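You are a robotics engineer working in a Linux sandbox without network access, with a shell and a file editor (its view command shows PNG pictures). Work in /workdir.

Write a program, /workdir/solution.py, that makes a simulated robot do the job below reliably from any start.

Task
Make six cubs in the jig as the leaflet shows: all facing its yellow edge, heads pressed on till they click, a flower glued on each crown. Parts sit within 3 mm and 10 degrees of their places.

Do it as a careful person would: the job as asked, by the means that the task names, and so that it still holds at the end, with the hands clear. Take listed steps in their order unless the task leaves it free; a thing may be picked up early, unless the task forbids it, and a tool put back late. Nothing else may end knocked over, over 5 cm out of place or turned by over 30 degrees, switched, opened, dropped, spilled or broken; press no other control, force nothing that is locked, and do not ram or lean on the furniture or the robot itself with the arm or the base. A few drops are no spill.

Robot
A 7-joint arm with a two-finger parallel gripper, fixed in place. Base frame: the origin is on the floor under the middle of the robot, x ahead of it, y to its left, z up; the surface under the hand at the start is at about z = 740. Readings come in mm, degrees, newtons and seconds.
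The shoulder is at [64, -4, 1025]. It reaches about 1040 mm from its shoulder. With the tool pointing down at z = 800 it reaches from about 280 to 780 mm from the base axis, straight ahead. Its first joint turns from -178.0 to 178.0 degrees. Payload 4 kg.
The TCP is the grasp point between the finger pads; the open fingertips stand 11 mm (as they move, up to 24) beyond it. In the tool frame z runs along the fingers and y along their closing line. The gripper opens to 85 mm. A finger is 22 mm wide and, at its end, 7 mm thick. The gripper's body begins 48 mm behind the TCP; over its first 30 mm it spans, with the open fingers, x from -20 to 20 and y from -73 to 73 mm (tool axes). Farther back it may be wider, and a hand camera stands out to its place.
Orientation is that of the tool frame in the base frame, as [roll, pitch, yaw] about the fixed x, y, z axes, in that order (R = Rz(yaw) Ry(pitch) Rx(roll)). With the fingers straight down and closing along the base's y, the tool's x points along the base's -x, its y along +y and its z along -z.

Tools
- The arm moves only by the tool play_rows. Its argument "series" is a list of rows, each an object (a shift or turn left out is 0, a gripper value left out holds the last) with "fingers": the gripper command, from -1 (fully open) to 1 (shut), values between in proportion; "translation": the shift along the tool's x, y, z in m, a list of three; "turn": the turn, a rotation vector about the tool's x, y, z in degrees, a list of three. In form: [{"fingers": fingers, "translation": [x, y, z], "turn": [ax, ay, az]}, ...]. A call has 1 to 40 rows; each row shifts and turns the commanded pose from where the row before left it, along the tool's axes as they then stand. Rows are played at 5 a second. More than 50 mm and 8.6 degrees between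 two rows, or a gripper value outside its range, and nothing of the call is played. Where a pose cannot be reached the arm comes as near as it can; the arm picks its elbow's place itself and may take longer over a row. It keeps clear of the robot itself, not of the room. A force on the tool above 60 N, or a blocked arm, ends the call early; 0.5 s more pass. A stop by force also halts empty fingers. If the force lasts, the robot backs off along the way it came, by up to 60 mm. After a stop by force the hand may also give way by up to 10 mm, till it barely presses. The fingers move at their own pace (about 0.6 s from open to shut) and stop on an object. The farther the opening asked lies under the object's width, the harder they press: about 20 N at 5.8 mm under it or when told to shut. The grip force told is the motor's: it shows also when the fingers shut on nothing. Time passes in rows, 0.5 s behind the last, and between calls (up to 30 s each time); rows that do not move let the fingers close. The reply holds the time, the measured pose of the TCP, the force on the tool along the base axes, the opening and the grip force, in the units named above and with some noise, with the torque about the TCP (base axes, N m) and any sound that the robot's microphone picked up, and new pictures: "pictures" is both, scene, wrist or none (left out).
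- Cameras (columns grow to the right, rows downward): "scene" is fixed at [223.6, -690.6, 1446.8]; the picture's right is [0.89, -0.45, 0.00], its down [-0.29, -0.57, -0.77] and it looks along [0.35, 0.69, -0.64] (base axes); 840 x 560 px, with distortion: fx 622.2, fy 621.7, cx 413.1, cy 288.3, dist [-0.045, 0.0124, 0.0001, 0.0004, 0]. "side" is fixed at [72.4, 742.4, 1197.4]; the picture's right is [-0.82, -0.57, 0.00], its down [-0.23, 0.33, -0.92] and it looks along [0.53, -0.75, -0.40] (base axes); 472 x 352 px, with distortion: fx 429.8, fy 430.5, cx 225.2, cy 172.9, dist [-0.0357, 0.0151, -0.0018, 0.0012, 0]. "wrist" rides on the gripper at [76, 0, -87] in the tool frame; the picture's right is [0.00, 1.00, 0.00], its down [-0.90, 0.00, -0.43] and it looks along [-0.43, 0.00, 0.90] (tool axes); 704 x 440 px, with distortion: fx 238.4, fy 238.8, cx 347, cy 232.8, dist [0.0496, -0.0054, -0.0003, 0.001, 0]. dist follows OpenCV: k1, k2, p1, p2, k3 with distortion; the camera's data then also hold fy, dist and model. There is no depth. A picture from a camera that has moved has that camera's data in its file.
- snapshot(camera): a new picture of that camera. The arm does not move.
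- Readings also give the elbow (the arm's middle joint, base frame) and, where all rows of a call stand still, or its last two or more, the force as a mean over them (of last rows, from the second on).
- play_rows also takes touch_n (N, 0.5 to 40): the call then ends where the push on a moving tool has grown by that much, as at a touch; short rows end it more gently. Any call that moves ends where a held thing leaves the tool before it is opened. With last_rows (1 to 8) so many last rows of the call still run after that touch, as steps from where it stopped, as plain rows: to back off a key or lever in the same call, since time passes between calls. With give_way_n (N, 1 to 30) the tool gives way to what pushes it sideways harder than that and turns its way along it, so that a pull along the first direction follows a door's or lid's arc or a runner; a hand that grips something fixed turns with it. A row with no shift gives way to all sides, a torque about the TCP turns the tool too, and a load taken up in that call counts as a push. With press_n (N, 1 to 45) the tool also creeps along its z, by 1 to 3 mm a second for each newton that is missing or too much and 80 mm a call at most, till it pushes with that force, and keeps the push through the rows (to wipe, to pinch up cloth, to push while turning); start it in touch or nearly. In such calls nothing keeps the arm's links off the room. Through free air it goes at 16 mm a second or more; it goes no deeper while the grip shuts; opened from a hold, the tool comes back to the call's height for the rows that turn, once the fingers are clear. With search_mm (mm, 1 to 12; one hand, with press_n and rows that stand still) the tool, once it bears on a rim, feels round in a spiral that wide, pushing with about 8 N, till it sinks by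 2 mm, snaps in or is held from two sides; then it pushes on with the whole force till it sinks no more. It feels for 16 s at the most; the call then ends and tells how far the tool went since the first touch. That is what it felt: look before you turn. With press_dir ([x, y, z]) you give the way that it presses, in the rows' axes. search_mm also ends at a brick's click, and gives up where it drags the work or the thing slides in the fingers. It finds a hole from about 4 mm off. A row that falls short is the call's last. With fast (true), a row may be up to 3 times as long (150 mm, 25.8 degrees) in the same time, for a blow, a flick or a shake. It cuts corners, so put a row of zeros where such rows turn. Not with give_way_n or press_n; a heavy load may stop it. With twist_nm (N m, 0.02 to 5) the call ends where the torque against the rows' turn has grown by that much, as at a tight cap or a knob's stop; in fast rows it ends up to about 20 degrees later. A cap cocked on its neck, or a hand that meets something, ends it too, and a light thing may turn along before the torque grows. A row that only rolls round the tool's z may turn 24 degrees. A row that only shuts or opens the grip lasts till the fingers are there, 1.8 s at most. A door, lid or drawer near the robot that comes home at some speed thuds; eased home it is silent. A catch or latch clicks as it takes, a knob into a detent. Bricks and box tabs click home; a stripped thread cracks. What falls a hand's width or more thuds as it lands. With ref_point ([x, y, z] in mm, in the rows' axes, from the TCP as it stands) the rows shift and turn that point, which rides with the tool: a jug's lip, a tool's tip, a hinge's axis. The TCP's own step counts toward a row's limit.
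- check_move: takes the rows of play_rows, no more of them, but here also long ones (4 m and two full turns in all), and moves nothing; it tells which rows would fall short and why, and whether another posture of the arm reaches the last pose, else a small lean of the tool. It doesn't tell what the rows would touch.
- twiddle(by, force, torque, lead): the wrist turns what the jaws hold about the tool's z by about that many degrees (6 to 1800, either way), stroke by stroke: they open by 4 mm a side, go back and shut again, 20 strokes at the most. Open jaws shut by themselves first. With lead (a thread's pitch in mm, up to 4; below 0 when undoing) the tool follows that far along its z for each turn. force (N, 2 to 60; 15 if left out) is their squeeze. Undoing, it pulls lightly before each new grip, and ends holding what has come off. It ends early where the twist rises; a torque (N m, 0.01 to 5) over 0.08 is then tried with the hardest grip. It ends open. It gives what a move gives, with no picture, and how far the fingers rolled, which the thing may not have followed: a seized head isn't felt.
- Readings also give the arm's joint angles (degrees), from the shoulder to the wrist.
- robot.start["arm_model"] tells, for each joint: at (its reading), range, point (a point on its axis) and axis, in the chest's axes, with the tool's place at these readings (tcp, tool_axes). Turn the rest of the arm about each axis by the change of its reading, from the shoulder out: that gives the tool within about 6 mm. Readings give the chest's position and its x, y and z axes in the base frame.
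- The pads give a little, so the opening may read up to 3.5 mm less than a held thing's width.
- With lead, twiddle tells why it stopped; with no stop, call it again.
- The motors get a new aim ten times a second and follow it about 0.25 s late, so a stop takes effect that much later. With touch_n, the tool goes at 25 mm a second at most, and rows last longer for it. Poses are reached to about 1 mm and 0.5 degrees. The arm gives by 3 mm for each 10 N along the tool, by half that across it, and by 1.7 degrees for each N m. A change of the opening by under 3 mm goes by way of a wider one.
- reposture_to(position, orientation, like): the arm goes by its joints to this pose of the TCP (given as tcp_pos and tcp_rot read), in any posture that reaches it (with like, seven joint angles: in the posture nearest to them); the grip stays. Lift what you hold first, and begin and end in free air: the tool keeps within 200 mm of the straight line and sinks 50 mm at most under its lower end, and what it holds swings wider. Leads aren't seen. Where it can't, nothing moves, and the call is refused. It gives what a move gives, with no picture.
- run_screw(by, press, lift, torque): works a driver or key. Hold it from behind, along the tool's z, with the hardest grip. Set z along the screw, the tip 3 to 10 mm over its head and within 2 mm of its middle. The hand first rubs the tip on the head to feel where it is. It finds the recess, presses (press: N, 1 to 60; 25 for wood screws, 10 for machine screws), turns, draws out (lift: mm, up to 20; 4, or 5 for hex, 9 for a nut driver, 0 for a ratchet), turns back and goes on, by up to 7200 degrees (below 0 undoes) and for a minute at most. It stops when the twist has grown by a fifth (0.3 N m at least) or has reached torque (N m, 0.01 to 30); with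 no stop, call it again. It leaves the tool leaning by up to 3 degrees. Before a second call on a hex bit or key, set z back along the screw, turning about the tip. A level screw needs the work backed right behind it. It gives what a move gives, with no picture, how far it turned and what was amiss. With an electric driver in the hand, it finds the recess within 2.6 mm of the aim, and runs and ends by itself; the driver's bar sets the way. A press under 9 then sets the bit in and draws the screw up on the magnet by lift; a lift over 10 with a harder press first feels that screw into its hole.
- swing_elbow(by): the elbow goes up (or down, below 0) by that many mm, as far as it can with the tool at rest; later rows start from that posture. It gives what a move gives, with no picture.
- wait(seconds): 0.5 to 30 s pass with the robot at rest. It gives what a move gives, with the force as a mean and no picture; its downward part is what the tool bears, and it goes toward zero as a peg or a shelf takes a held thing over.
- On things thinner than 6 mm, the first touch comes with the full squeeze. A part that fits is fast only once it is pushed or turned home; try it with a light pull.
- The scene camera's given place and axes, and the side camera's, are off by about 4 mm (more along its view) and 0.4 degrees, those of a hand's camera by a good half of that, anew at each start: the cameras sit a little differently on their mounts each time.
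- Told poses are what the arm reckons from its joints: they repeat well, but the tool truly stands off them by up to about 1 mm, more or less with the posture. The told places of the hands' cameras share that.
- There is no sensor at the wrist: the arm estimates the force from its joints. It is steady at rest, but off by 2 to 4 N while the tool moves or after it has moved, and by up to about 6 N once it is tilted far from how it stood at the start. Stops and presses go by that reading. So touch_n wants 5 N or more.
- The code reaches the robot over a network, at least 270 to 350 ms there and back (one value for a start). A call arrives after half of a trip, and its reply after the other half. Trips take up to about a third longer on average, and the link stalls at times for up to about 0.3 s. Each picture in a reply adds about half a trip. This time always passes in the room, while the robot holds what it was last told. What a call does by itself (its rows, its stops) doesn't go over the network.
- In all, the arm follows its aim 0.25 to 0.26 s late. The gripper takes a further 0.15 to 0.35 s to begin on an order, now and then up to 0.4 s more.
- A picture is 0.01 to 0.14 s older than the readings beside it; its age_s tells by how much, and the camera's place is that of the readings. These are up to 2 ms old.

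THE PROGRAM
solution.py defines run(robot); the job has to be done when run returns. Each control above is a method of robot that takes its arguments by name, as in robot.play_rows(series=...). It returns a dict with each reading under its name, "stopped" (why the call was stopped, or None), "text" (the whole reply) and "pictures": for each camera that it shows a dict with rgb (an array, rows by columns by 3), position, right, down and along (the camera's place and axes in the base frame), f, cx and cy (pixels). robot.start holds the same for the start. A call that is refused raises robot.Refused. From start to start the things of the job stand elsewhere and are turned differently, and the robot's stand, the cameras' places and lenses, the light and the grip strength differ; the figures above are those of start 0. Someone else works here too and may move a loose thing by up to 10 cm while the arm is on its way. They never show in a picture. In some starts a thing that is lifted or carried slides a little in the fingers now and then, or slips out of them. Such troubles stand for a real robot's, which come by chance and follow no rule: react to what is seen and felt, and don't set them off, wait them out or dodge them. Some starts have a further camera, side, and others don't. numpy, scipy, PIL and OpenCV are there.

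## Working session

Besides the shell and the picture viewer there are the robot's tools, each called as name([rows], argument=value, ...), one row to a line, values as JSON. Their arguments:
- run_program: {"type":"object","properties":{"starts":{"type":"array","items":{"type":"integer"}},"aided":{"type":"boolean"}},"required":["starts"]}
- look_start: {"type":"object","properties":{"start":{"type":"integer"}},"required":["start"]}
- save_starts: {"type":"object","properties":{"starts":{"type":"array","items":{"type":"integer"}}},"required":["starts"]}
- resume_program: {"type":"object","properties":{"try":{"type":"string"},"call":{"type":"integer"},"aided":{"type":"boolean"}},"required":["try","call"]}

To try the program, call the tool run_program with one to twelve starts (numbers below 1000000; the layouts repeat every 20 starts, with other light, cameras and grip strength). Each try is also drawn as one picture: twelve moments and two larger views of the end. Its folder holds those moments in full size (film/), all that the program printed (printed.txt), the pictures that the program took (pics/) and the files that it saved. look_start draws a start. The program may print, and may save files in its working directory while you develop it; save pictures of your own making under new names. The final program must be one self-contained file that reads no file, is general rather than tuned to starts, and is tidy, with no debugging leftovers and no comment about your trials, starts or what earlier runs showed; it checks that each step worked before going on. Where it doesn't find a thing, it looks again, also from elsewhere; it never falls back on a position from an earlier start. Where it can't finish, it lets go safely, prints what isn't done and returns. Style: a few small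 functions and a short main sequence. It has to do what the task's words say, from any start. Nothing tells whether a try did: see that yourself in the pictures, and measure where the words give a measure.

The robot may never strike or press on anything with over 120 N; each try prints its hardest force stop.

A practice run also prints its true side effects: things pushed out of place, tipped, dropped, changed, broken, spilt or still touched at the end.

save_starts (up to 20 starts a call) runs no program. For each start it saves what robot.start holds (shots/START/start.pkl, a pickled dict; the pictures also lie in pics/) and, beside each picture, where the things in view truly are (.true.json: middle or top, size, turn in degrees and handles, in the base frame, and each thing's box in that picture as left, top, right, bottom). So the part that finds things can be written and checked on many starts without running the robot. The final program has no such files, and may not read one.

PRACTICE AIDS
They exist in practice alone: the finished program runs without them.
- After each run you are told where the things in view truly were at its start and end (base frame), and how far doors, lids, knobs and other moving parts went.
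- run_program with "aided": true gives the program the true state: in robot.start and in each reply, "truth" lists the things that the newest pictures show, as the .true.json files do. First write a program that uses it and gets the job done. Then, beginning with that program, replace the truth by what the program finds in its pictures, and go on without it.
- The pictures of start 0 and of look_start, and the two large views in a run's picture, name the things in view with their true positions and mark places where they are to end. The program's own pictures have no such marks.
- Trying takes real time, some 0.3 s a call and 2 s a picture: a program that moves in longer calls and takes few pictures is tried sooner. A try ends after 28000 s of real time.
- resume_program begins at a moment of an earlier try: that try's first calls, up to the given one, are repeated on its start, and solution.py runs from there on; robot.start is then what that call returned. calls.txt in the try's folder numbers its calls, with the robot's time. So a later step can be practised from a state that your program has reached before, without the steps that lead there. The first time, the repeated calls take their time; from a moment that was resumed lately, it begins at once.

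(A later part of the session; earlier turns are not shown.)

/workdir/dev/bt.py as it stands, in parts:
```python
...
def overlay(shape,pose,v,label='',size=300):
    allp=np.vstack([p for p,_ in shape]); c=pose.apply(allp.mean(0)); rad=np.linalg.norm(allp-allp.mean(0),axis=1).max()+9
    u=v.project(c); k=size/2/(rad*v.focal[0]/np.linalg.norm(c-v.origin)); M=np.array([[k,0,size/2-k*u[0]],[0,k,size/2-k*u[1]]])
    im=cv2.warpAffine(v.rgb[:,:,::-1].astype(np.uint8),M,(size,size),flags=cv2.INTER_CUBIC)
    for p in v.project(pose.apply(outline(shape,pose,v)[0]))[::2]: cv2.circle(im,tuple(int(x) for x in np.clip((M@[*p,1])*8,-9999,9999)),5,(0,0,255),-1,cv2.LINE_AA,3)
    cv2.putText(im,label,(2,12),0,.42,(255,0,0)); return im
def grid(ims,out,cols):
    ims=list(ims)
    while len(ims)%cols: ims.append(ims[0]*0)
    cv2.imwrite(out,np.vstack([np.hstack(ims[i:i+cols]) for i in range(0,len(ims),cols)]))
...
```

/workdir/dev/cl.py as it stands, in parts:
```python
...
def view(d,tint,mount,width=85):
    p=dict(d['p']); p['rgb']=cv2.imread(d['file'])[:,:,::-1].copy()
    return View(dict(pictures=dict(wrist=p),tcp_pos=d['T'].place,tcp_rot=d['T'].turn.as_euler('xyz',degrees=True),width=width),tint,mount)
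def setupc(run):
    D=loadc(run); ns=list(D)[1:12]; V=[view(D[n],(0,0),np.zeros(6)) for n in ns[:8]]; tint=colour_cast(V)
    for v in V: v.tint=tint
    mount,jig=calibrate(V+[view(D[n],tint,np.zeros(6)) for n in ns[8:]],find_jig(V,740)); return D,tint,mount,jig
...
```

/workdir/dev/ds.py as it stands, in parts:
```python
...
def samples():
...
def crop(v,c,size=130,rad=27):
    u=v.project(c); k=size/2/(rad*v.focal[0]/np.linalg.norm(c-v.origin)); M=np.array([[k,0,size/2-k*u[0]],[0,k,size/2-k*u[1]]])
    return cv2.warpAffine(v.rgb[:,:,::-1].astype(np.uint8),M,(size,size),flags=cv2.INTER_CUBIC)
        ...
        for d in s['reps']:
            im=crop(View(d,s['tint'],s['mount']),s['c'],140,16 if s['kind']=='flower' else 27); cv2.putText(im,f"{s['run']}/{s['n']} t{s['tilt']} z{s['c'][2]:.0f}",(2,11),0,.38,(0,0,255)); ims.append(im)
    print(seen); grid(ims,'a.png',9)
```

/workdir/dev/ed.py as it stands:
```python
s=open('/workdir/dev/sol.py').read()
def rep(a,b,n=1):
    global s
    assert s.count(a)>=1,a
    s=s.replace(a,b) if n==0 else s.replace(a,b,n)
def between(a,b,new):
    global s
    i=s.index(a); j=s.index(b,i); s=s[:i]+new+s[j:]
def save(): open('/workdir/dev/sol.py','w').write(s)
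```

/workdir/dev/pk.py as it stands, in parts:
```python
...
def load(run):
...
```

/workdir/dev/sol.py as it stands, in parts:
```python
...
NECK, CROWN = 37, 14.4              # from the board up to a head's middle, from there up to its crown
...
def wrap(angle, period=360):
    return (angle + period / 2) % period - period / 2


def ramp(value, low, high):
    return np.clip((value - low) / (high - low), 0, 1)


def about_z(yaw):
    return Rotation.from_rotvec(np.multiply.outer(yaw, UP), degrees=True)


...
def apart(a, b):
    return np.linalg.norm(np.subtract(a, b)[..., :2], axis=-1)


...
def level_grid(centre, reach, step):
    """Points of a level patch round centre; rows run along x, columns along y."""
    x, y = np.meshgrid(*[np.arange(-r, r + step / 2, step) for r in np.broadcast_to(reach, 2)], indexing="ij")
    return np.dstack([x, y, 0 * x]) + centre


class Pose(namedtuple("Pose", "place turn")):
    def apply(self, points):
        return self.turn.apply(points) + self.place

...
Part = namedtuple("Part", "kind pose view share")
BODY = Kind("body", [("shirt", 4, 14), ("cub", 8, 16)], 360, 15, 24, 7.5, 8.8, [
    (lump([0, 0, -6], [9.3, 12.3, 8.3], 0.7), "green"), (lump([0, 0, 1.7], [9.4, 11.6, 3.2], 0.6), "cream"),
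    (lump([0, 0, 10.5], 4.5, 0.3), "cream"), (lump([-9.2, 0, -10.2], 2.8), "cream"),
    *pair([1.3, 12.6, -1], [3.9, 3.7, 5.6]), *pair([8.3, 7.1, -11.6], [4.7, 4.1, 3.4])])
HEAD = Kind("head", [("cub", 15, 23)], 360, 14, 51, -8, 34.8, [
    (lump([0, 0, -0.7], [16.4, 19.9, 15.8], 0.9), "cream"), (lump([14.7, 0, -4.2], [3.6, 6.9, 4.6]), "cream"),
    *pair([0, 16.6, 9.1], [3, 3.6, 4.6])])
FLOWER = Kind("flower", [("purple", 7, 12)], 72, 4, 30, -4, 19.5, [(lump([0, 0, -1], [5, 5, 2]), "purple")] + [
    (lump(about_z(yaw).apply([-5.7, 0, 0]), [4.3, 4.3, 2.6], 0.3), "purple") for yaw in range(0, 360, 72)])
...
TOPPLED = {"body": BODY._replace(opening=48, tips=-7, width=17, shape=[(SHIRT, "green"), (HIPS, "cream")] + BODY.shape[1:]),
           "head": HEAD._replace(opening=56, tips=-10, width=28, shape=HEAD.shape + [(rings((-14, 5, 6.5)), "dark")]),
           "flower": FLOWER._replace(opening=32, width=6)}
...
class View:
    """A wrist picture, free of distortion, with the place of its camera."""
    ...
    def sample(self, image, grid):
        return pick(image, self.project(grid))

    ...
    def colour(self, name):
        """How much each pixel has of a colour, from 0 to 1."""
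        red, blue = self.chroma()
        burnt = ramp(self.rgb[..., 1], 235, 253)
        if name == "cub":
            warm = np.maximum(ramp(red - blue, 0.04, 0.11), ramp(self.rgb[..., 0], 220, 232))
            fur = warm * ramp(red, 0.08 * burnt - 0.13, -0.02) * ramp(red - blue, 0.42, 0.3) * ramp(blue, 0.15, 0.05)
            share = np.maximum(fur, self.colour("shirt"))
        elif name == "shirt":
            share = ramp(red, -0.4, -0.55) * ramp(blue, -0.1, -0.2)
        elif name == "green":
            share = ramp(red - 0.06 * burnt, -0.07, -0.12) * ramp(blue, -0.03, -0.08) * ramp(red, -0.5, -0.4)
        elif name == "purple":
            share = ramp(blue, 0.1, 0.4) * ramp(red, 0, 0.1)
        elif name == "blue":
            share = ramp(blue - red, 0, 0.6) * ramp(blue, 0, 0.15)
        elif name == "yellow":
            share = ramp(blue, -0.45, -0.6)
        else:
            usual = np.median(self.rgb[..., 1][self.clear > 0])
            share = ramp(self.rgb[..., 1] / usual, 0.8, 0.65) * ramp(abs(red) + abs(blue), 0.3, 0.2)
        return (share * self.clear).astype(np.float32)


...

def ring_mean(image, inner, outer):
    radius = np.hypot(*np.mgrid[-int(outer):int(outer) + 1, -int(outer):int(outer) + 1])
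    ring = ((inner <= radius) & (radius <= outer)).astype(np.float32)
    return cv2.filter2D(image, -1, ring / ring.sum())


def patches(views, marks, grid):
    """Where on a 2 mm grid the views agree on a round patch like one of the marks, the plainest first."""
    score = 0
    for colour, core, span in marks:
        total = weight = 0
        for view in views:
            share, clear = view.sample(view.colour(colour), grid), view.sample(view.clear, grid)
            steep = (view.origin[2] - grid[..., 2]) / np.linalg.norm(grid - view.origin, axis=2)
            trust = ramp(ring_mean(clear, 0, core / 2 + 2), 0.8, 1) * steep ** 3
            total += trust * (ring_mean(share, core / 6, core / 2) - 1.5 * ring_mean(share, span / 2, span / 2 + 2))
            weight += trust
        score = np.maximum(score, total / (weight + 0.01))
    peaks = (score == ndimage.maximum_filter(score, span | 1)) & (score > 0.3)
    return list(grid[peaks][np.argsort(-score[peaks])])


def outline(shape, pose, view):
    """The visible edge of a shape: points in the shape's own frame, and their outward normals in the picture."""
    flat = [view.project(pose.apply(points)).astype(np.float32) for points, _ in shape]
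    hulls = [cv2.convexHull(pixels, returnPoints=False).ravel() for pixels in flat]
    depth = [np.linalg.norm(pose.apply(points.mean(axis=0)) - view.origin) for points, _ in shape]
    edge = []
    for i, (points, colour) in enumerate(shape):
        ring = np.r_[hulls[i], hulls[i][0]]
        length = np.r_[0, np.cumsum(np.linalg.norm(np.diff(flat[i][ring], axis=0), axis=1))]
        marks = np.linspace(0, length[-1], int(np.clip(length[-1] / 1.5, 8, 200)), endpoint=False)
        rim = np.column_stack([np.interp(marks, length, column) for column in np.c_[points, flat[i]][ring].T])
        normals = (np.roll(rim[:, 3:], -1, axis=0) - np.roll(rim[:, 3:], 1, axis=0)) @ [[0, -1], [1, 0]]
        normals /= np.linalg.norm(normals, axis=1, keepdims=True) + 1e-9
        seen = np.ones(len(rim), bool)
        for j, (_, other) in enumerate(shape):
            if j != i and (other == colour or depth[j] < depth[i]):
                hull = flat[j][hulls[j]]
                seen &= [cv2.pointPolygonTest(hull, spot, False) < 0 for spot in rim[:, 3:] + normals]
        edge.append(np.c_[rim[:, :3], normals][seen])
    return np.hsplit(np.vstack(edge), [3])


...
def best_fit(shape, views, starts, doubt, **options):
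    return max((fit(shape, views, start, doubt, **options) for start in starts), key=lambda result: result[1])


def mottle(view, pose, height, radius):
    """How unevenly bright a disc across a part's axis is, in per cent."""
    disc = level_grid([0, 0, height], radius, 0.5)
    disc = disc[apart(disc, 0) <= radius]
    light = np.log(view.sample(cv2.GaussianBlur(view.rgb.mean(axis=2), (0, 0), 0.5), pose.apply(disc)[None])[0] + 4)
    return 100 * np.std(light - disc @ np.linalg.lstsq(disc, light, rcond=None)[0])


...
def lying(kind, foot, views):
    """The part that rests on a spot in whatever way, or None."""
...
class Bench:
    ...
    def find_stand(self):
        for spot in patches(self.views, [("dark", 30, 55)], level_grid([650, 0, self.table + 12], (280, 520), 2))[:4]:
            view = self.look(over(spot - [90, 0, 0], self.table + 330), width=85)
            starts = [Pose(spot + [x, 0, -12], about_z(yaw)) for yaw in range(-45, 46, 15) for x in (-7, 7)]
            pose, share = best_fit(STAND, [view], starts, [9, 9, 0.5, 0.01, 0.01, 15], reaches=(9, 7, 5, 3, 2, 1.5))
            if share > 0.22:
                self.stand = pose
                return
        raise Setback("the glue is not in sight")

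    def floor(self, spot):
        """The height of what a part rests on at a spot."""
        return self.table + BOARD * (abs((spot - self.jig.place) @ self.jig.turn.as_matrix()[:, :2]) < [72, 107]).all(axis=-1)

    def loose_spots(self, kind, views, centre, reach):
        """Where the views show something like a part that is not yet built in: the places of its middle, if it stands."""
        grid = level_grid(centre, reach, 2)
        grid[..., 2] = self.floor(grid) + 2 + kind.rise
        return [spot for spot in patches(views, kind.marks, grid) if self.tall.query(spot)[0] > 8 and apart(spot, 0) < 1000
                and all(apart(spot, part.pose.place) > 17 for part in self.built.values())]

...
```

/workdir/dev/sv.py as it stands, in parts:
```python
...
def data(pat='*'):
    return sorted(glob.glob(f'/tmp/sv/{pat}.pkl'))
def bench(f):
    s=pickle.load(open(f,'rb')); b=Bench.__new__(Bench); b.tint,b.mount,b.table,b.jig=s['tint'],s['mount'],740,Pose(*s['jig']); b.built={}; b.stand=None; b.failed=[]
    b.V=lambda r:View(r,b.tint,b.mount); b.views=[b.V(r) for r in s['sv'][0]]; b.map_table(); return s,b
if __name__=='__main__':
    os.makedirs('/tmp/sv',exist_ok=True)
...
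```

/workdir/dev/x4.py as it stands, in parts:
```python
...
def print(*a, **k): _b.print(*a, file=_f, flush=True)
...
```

View /workdir/dev/a.png

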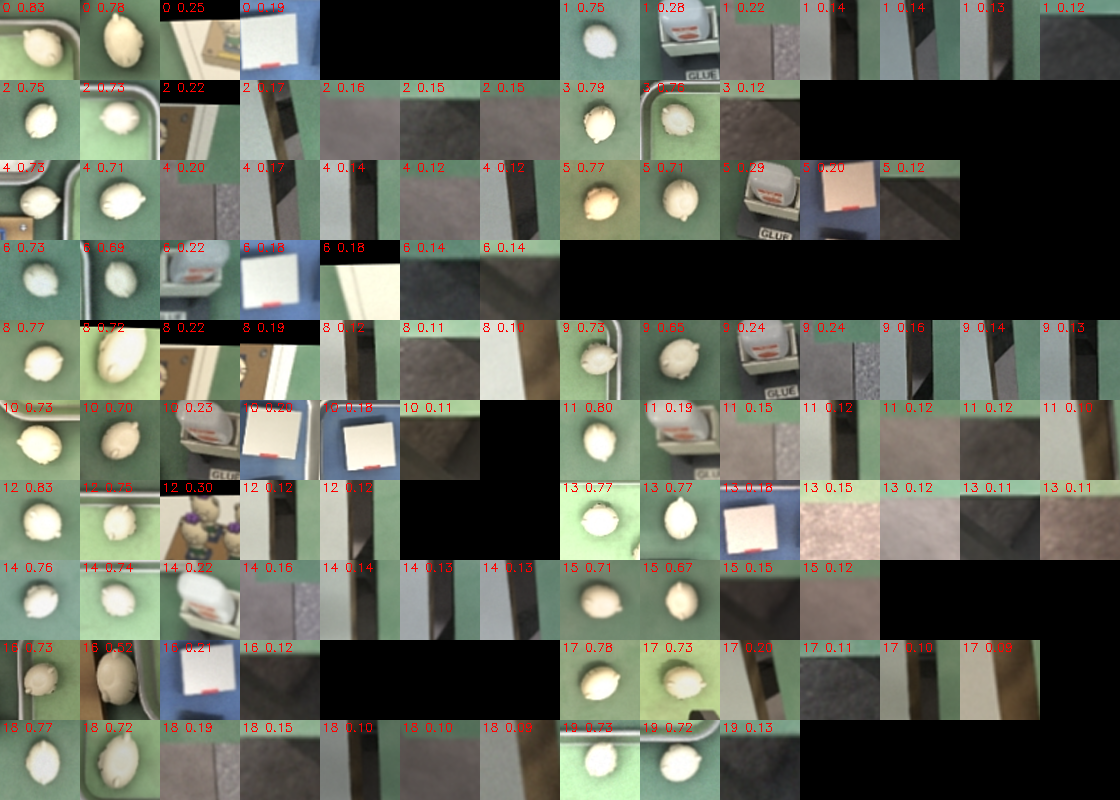

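```bash
cd /workdir/dev; python - <<'E'
from sv import *
GT=pickle.load(open('/tmp/gt.pkl','rb')); R=pickle.load(open('/tmp/gt2.pkl','rb'))
for r in sorted(R,key=lambda r:-r[4]):
    if r[4]>0.5 and all(apart(r[2],u[1])>20 for u in GT[r[0]]): GT[r[0]].append(('head',r[2]-[0,0,2],r[3]))
print([sum(u[0]=='head' for u in GT[L]) for L in GT]); pickle.dump(GT,open('/tmp/gt3.pkl','wb'))
E
cat > ev.py <<'E'
from sv import *
GT=pickle.load(open('/tmp/gt3.pkl','rb')); K={k.name:k for k in (BODY,HEAD,FLOWER)}
def one(f):
    s,b=bench(f); out=[]; run=s['run'][9:]
    for i,sv in enumerate(s['sv']):
        V=[b.V(r) for r in sv]
        for k in K.values():
            sp=b.loose_spots(k,V,[580,0,0],(380,660)); T=[u[1] for u in GT[s['L']] if u[0]==k.name]
            rank=[min([j for j,x in enumerate(sp) if apart(x,t)<12],default=-1) for t in T]
            out.append(('sv',run,i,k.name,rank,len(sp),[t for t,r in zip(T,rank) if r<0]))
    for name,c,r in s['top']:
        v=b.V(r); k=K[name]; sp=b.loose_spots(k,[v],c,130); near=min(sp,key=lambda o:apart(o,c),default=None); ok=near is not None and apart(near,c)<10
        spot=near if ok else np.r_[c[:2],742+k.rise]
        p,sh=best_fit(k.shape,[v],[Pose(spot,about_z(y)) for y in range(0,k.symmetry,24)],[5,5,0.3,0.01,0.01,20],reaches=(8,5,3.5,2.5,2,1.5))
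        u=min(GT[s['L']],key=lambda u:apart(u[1],c))
        out.append(('top',run,name,c,ok,sh,apart(p.apply([0 if k is FLOWER else 1.1,0,0]),c),wrap(p.yaw-u[2],k.symmetry),mottle(v,p,*((CROWN,10) if k is HEAD else (2,5.5))),v.sample(v.colour('shirt'),level_grid(spot,13,1)).mean(),crop(v,c,100,40)))
    return out
if __name__=='__main__':
    R=sum(Pool(2).map(one,data(*sys.argv[1:])),[]); pickle.dump(R,open('/tmp/ev.pkl','wb')); ims=[]
    for r in R:
        if r[0]=='sv' and (min(r[4])<0 or max(r[4])>7): print(*r[1:])
    for name in K:
        X=[r for r in R if r[0]=='top' and r[2]==name]
        if not X: continue
        print(name,len(X),'missed',sum(not r[4] for r in X))
        for j,n in ((5,'share'),(6,'err'),(7,'yaw'),(8,'mottle'),(9,'shirt')): print('  ',n,np.round(np.percentile([abs(r[j]) for r in X],[0,5,50,95,100]),2).tolist())
        for r in X:
            if not r[4] or r[5]<{'head':.6,'body':.47,'flower':.47}[name] or abs(r[7])>8 or r[6]>3 or name=='flower' and r[8]<3:
                im=r[10].copy(); cv2.putText(im,f'{r[1]} {"" if r[4] else "M"} {r[5]:.2f}',(2,11),0,.4,(0,0,255)); cv2.putText(im,f'y{r[7]:.0f} m{r[8]:.1f}',(2,95),0,.4,(0,0,255)); ims.append(im)
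    if ims: grid(ims,'a.png',10)
E
time python ev.py
```

```text
[6, 6, 6, 6, 6, 6, 6, 4, 6, 6, 6, 6, 6, 6, 6, 6, 6, 6, 6, 6]
8 0 head [3, 2, -1, 0, 4, 1] 14 [array([ 662., -188.,  758.])]
0 0 head [2, 1, 10, 3, -1, 0] 11 [array([ 720.9, -294.5,  754. ])]
3 0 head [4, 10, 0, 11, 9, 1] 12 []
8 0 head [3, 2, 10, 1, 4, 0] 14 []
133 0 body [6, 0, -1, 4, -1, 12] 18 [array([501., 375., 755.]), array([467., 426., 755.])]
133 0 head [-1, 7, 2, -1, 3, -1] 8 [array([ 739., -255.,  754.]), array([455., -27., 754.]), array([ 744.7, -183.9,  754. ])]
135 0 head [11, 4, 2, 3, 1, 0] 14 []
138 0 head [0, 11, 1, 9, 8, 10] 16 []
140 0 head [7, 1, 10, 3, 12, 0] 14 []
143 0 head [1, 3, 0, 8, 4, 2] 13 []
1008 1 head [1, 3, 10, 2, 0, 4] 17 []
1105 0 head [1, 5, 10, 0, 9, 11] 13 []
1105 1 head [1, 2, 10, 0, 11, 9] 19 []
1110 0 head [10, 12, 2, 1, 9, 0] 15 []
1110 1 head [4, 7, 2, 13, 8, 3] 18 []
1113 1 head [2, 0, 4, 1, 10, 3] 18 []
1117 1 head [4, 9, 0, 2, 5, 1] 15 []
body 72 missed 0
   share [0.55, 0.58, 0.66, 0.72, 0.74]
   err [0.25, 0.3, 1.03, 1.96, 2.11]
   yaw [0.0, 0.03, 0.29, 0.85, 1.2]
   mottle [0.98, 1.52, 5.5, 7.23, 8.26]
   shirt [0.0, 0.0, 0.0, 0.0, 0.0]
head 50 missed 2
   share [0.54, 0.6, 0.72, 0.78, 0.8]
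   err [0.22, 0.34, 1.19, 1.92, 2.22]
   yaw [0.02, 0.1, 0.44, 1.25, 2.25]
   mottle [0.1, 0.13, 1.3, 2.65, 3.2]
   shirt [0.0, 0.0, 0.0, 0.0, 0.0]
flower 72 missed 0
   share [0.22, 0.56, 0.75, 0.84, 0.86]
   err [0.37, 0.59, 1.1, 2.12, 2.38]
   yaw [0.0, 0.19, 0.77, 2.89, 18.08]
   mottle [3.7, 3.93, 6.27, 8.64, 29.42]
   shirt [0.0, 0.0, 0.0, 0.0, 0.0]
real	2m13.677s
user	3m52.372s
sys	0m16.324s
```

View /workdir/dev/a.png

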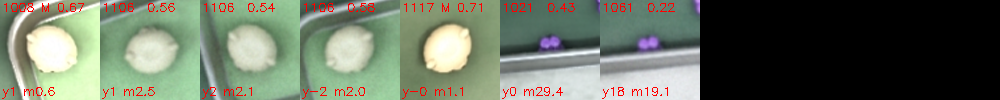

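```bash
cd /workdir/dev; cat > q2.py <<'E'
from sv import *
from ds import samples
GT=pickle.load(open('/tmp/gt3.pkl','rb'))
def con(v,c,r):
    out=[]
    for ch in (0,2):
        im=cv2.GaussianBlur(v.rgb[...,ch],(0,0),.6); med=cv2.medianBlur(im.astype(np.uint8),61).astype(np.float32); d=np.log((im+4)/(med+4))
        out.append(np.percentile(v.sample(d,level_grid(c,r,1)),30))
    return out
rows=[]
for f in data('033*'):
    s,b=bench(f)
    for name,c,r in s['top']:
        if name!='flower': rows.append([name=='head',c[2]>756,*con(b.V(r),c+[0,0,4],9 if name=='head' else 5)])
R=np.array(rows); np.set_printoptions(precision=2)
for h in (1,0):
    for t in (0,1):
        x=R[(R[:,0]==h)&(R[:,1]==t)]; print('head' if h else 'body','tray' if t else 'table',len(x),'R',np.percentile(x[:,2],[0,10,50,100]),'B',np.percentile(x[:,3],[0,10,50,100]),'mean',np.percentile(x[:,2:].mean(1),[0,10,50,100]))
X={}
for s in samples():
    if s['kind']=='head' and s['reps']:
        v=View(s['reps'][0],s['tint'],s['mount']); c=np.r_[s['c'][:2],756]
        p,sh=best_fit(HEAD.shape,[v],[Pose(c,about_z(y)) for y in range(0,360,24)],[5,5,.3,.01,.01,20],reaches=(8,5,3.5,2.5,2,1.5))
        X.setdefault(s['tilt'],[]).append((round(float(sh),2),round(float(mottle(v,p,CROWN,10)))))
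for t in sorted(X): print(t,sorted(X[t]))
E
python q2.py
```

```text
head table 30 R [0.43 0.49 0.69 0.89] B [0.45 0.48 0.62 0.71] mean [0.44 0.49 0.65 0.79]
head tray 20 R [0.12 0.2  0.35 0.57] B [0.23 0.27 0.3  0.51] mean [0.17 0.24 0.32 0.54]
body table 58 R [0.51 0.62 0.75 0.91] B [0.38 0.46 0.55 0.78] mean [0.48 0.55 0.65 0.84]
body tray 14 R [0.23 0.26 0.31 0.48] B [0.17 0.18 0.25 0.37] mean [0.22 0.23 0.27 0.42]
77 [(0.34, 7)]
91 [(0.36, 13)]
107 [(0.41, 9)]
108 [(0.33, 3), (0.34, 3)]
110 [(0.41, 12)]
123 [(0.4, 9), (0.42, 14), (0.42, 14), (0.43, 14), (0.53, 8)]
146 [(0.58, 31)]
180 [(0.59, 22), (0.6, 47), (0.62, 62), (0.63, 60)]
```

```bash
cd /workdir/dev; cat > q3.py <<'E'
from sv import *
from ds import samples
import sol
def ly(kind,foot,V):
    res=[]; o=sol.best_fit
    def bf(*a,**k): res.append(o(*a,**k)); return res[-1]
    sol.best_fit=bf; sol.lying(kind,foot,V); sol.best_fit=o; return res[0]
def job(j):
    lab,kind,c,V=j; kind={'head':HEAD,'body':BODY}[kind]; p,sh=ly(kind,np.r_[c[:2],742],V)
    return lab,kind.name,round(float(sh),2),round(p.lean),overlay(TOPPLED[kind.name].shape,p,V[1],f'{lab} {sh:.2f}',130)
J=[]
for s in samples():
    if s['kind']=='head' and len(s['reps'])==3: J.append((f"t{s['tilt']}",'head',s['c'],[View(d,s['tint'],s['mount']) for d in s['reps']]))
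D,tint,mount,jig=setupc('026_start143')
for ns in ((231,232,233),(243,244,245),(256,258,259),(276,277,278),(281,282,283)):
    V=[view(D[n],tint,mount) for n in ns]; sp=patches(V[:1],HEAD.marks,level_grid([*V[0].origin[:2],756],130,2))
    c=min(sp,key=lambda o:apart(o,V[0].origin)) if sp else None
    if c is not None: J.append(('mould','head',c,V))
for f in data('033*'):
    s,b=bench(f)
    for c,k in s['false']:
        if c[0]>450 and abs(c[1])<700: J.append((s['run'][9:],'head',c,[b.V(r) for r in k]))
print(len(J)); R=Pool(2).map(job,J,1); print([r[:4:1][0::2]+(r[3],) for r in R]); grid([r[4] for r in R],'a.png',9)
E
time python q3.py
```

```text
38
[('t107', 0.46, 112), ('t146', 0.6, 146), ('t123', 0.49, 125), ('t180', 0.59, 180), ('t108', 0.48, 109), ('t108', 0.5, 109), ('t123', 0.43, 123), ('t123', 0.39, 123), ('t123', 0.4, 124), ('t123', 0.38, 121), ('t91', 0.51, 90), ('t180', 0.58, 177), ('t180', 0.58, 177), ('t110', 0.49, 109), ('t77', 0.43, 57), ('t180', 0.55, 179), ('mould', 0.22, 78), ('mould', 0.24, 82), ('mould', 0.09, 38), ('mould', 0.18, 88), ('mould', 0.11, 83), ('1002', 0.71, 1), ('1002', 0.63, 15), ('1008', 0.55, 3), ('1008', 0.49, 3), ('1009', 0.61, 1), ('1009', 0.68, 2), ('1080', 0.21, 99), ('1080', 0.56, 2), ('1080', 0.64, 3), ('1105', 0.18, 79), ('1106', 0.61, 2), ('1110', 0.64, 1), ('1110', 0.74, 1), ('1113', 0.7, 3), ('1113', 0.0, 105), ('1114', 0.58, 1), ('1117', 0.63, 3)]
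real	4m38.794s
user	8m35.992s
sys	0m3.604s
```

View /workdir/dev/a.png

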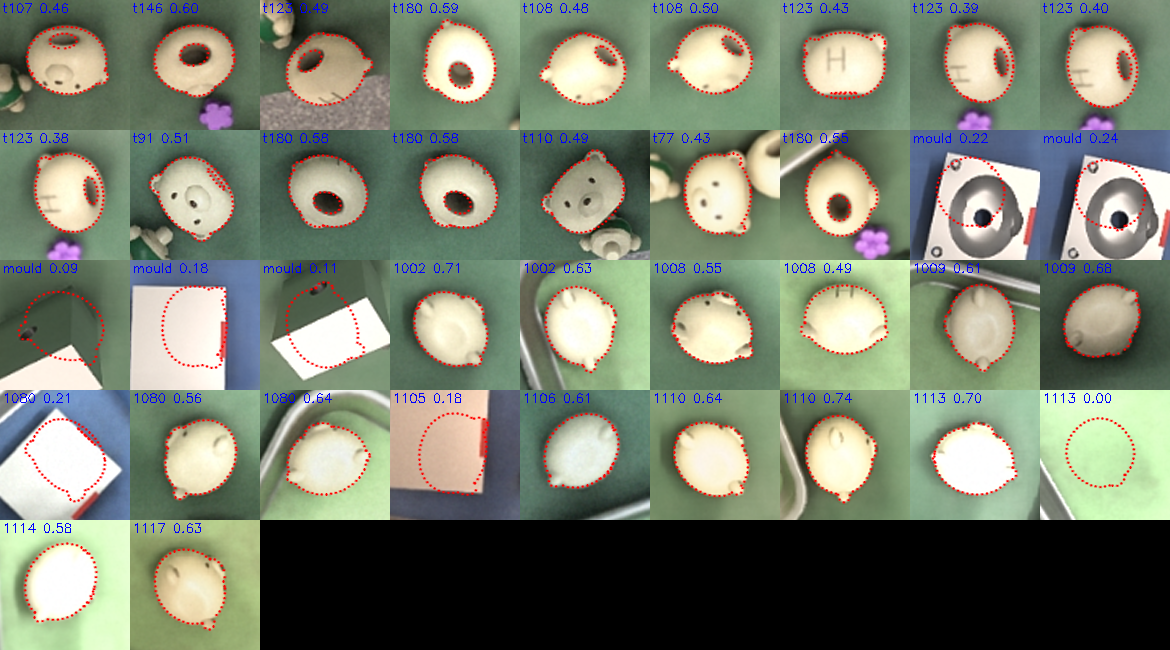

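```bash
cd /workdir/dev; cp sol.py sol_v6.py; python - <<'E'
from ed import *
between('        if name == "cub":','        elif name == "shirt":','''        if name == "cub":
            light = np.log(self.rgb[..., ::2].mean(axis=2) + 4) + 1.5 * self.colour("shirt") - self.colour("purple")
            share = 8 * light
''')
between('def ring_mean(','def outline(','''def patches(views, marks, grid):
    """Where on a 2 mm grid the views agree on a round patch like one of the marks, the plainest first."""
    score, ways = 0, about_z(np.arange(0, 360, 30)).apply([0.5, 0, 0])[:, :2]
    for colour, core, span in marks:
        total = weight = 0
        for view in views:
            share, clear = (cv2.blur(view.sample(image, grid), (2, 2)) for image in (view.colour(colour), view.clear))
            steep = (view.origin[2] - grid[..., 2]) / np.linalg.norm(grid - view.origin, axis=2)
            for way in ways:
                inner, outer = (np.round(way * radius).astype(int) for radius in (core, span))
                trust = np.roll(clear, inner, (0, 1)) * np.roll(clear, outer, (0, 1)) * steep ** 3
                total += trust * ramp(np.roll(share, inner, (0, 1)) - np.roll(share, outer, (0, 1)), 0, 1)
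                weight += trust
        score = np.maximum(score, cv2.blur(total / (weight + 0.3), (3, 3)))
    peaks = (score == ndimage.maximum_filter(score, span | 1)) & (score > 0.5)
    patches.score = np.sort(score[peaks])[::-1]
    return list(grid[peaks][np.argsort(-score[peaks])])


''')
rep('[("shirt", 4, 14), ("cub", 8, 16)]','[("shirt", 3, 15), ("cub", 6, 18)]')
rep('[("cub", 15, 23)]','[("cub", 12, 24)]')
rep('[("purple", 7, 12)]','[("purple", 4, 13)]')
rep('[("dark", 30, 55)]','[("dark", 24, 57)]')
save()
E
cat > ev2.py <<'E'
from sv import *
import sol
GT=pickle.load(open('/tmp/gt3.pkl','rb')); K={k.name:k for k in (BODY,HEAD,FLOWER)}
def one(f):
    s,b=bench(f); out=[]; run=s['run'][9:]
    for k in [K[n] for n in sys.argv[2].split(',')]:
        g=level_grid([580,0,0],(380,660),2); g[...,2]=b.floor(g)+2+k.rise
        sp=patches(b.views,k.marks,g); sc=patches.score; T=[u[1] for u in GT[s['L']] if u[0]==k.name]
        rank=[min([j for j,x in enumerate(sp) if apart(x,t)<12],default=-1) for t in T]
        fs=[(round(float(sc[j]),2),x) for j,x in enumerate(sp) if all(apart(x,u[1])>15 for u in GT[s['L']]) and apart(x,0)<1000]
        oth=[round(float(sc[j]),2) for j,x in enumerate(sp) if any(apart(x,u[1])<15 for u in GT[s['L']] if u[0]!=k.name)]
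        def cr(x): return crop(min(b.views,key=lambda v:apart(v.origin,x)+999*(v.sample(v.clear,x[None,None])[0,0]<1)),x,80,45)
        out.append((run,k.name,[round(float(sc[r]),2) if r>=0 else 0 for r in rank],[f[0] for f in fs],oth,[cr(t) for t in T],[cr(f[1]) for f in fs[:3]],max(apart(sp[r],t) for r,t in zip(rank,T) if r>=0)))
    return out
if __name__=='__main__':
    R=sum(Pool(2).map(one,data(sys.argv[1])),[]); ims=[]
    for name in sys.argv[2].split(','):
        X=[r for r in R if r[1]==name]; print(name,'true',np.round(np.percentile(sum([r[2] for r in X],[]),[0,2,10,50]),2).tolist(),'best false',np.round(np.percentile([max(r[3],default=0) for r in X],[10,50,90,100]),2).tolist(),'n',np.percentile([len(r[3]) for r in X],[50,100]),'other kind',max(max(r[4],default=0) for r in X),'err',max(r[7] for r in X))
        for j,m,sg in ((2,5,1),(3,6,-1)):
            for sc,im,run in sorted([(sc,im,r[0]) for r in X for sc,im in zip(r[j],r[m])],key=lambda a:sg*a[0])[:14]:
                im=im.copy(); cv2.putText(im,f'{run} {sc}',(2,11),0,.38,(0,0,255)); ims.append(im)
            while len(ims)%14: ims.append(ims[0]*0)
    grid(ims,'a.png',14)
E
time python ev2.py '0[23][63]*' head,body,flower
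```

```text
head true [0.88, 0.9, 0.93, 0.97] best false [0.77, 0.79, 0.89, 0.91] n [62.5 75. ] other kind 0.8 err 6.708203932499369
body true [0.81, 0.83, 0.87, 0.97] best false [0.89, 0.92, 0.95, 0.97] n [103. 127.] other kind 0.98 err 5.0
flower true [0.59, 0.62, 0.74, 0.85] best false [0.0, 0.0, 0.53, 0.57] n [0. 1.] other kind 0 err 7.0710678118654755
real	1m3.369s
user	1m41.864s
sys	0m10.102s
```

View /workdir/dev/a.png

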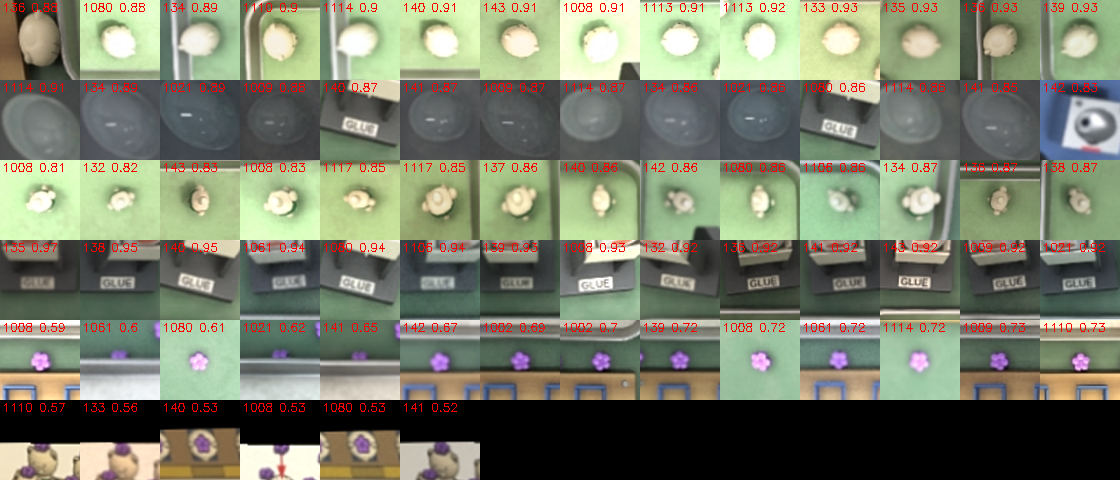

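```bash
cd /workdir/dev; python - <<'E'
from ed import *
between('        if name == "cub":','        elif name == "shirt":','''        light = self.rgb.mean(axis=2) / np.median(self.rgb[self.clear > 0])
        if name == "cub":
            pale = self.rgb[..., ::2].mean(axis=2) / np.median(self.rgb[self.clear > 0])
            share = 8 * np.log(np.maximum(pale, 0.95)) * (1 - self.colour("purple")) + 12 * self.colour("shirt")
''')
rep("        light = self.rgb.mean(axis=2) / np.median(self.rgb[self.clear > 0])\n","")
save()
E
time python ev2.py '0[23][63]*' head,body; cat > ev3.py <<'E'
from sv import *
from ds import samples
K={k.name:k for k in (BODY,HEAD,FLOWER)}; GT=pickle.load(open('/tmp/gt3.pkl','rb'))
def sc(v,k,c,floor=740):
    g=level_grid([c[0],c[1],floor+2+k.rise],130,2); sp=patches([v],k.marks,g); s=patches.score
    j=[j for j,x in enumerate(sp) if apart(x,c)<12]
    return (round(float(s[j[0]]),2) if j else 0),(apart(sp[j[0]],c) if j else 0),[(round(float(s[j]),2),x) for j,x in enumerate(sp) if apart(x,c)>=12]
R=[];F=[]
for f in data('033*'):
    s,b=bench(f)
    for name,c,r in s['top']:
        v=b.V(r); a,e,fs=sc(v,K[name],c); R.append((name,'up',a,e,crop(v,c,80,45)))
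        F+=[(name,x[0],crop(v,x[1],80,45)) for x in fs[:6] if all(apart(x[1],u[1])>15 for u in GT[s['L']])][:1]
for s in samples():
    if s['reps']:
        v=View(s['reps'][0],s['tint'],s['mount']); a,e,fs=sc(v,K[s['kind']],s['c']); R.append((s['kind'],'top',a,e,crop(v,s['c'],80,45)))
ims=[]
for name in K:
    for w in ('up','top'):
        X=sorted([r for r in R if r[:2]==(name,w)],key=lambda r:r[2]); print(name,w,len(X),[r[2] for r in X[:8]],'err',np.round(max(r[3] for r in X),1))
        for r in X[:7]: im=r[4].copy(); cv2.putText(im,f'{r[2]}',(2,11),0,.38,(0,0,255)); ims.append(im)
    X=sorted([r for r in F if r[0]==name],key=lambda r:-r[1]); print('  false',len(X),[r[1] for r in X[:40:3]])
    for r in X[:28:2]: im=r[2].copy(); cv2.putText(im,f'{r[1]}',(2,11),0,.38,(0,0,255)); ims.append(im)
    while len(ims)%14: ims.append(ims[0]*0)
grid(ims,'b.png',14); cv2.imwrite('a.png',np.vstack([cv2.imread('a.png'),cv2.imread('b.png')]))
E
python ev3.py
```

```text
head true [0.86, 0.89, 0.93, 0.97] best false [0.75, 0.77, 0.8, 0.84] n [28. 37.] other kind 0.79 err 6.708203932499369
body true [0.84, 0.86, 0.89, 0.96] best false [0.77, 0.8, 0.83, 0.86] n [53.5 66. ] other kind 0.98 err 4.123105625617661
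body up 72 [0.94, 0.94, 0.94, 0.94, 0.95, 0.95, 0.95, 0.96] err 4.5
body top 20 [0.95, 0.96, 0.97, 0.97, 0.97, 0.97, 0.97, 0.97] err 6.3
  false 69 [0.97, 0.97, 0.97, 0.96, 0.96, 0.95, 0.95, 0.93, 0.92, 0.91, 0.86, 0.83, 0.81, 0.79]
head up 50 [0.97, 0.97, 0.97, 0.98, 0.98, 0.98, 0.98, 0.98] err 4.5
head top 16 [0.93, 0.95, 0.96, 0.96, 0.96, 0.97, 0.97, 0.97] err 6.3
  false 37 [0.89, 0.86, 0.84, 0.8, 0.75, 0.73, 0.69, 0.69, 0.65, 0.63, 0.6, 0.59, 0.52]
flower up 72 [0.76, 0.77, 0.78, 0.81, 0.81, 0.82, 0.84, 0.84] err 6.3
flower top 17 [0.65, 0.71, 0.72, 0.73, 0.78, 0.86, 0.88, 0.89] err 4.0
  false 8 [0.77, 0.69, 0.52]
real	0m50.877s
user	1m24.827s
sys	0m8.153s
```

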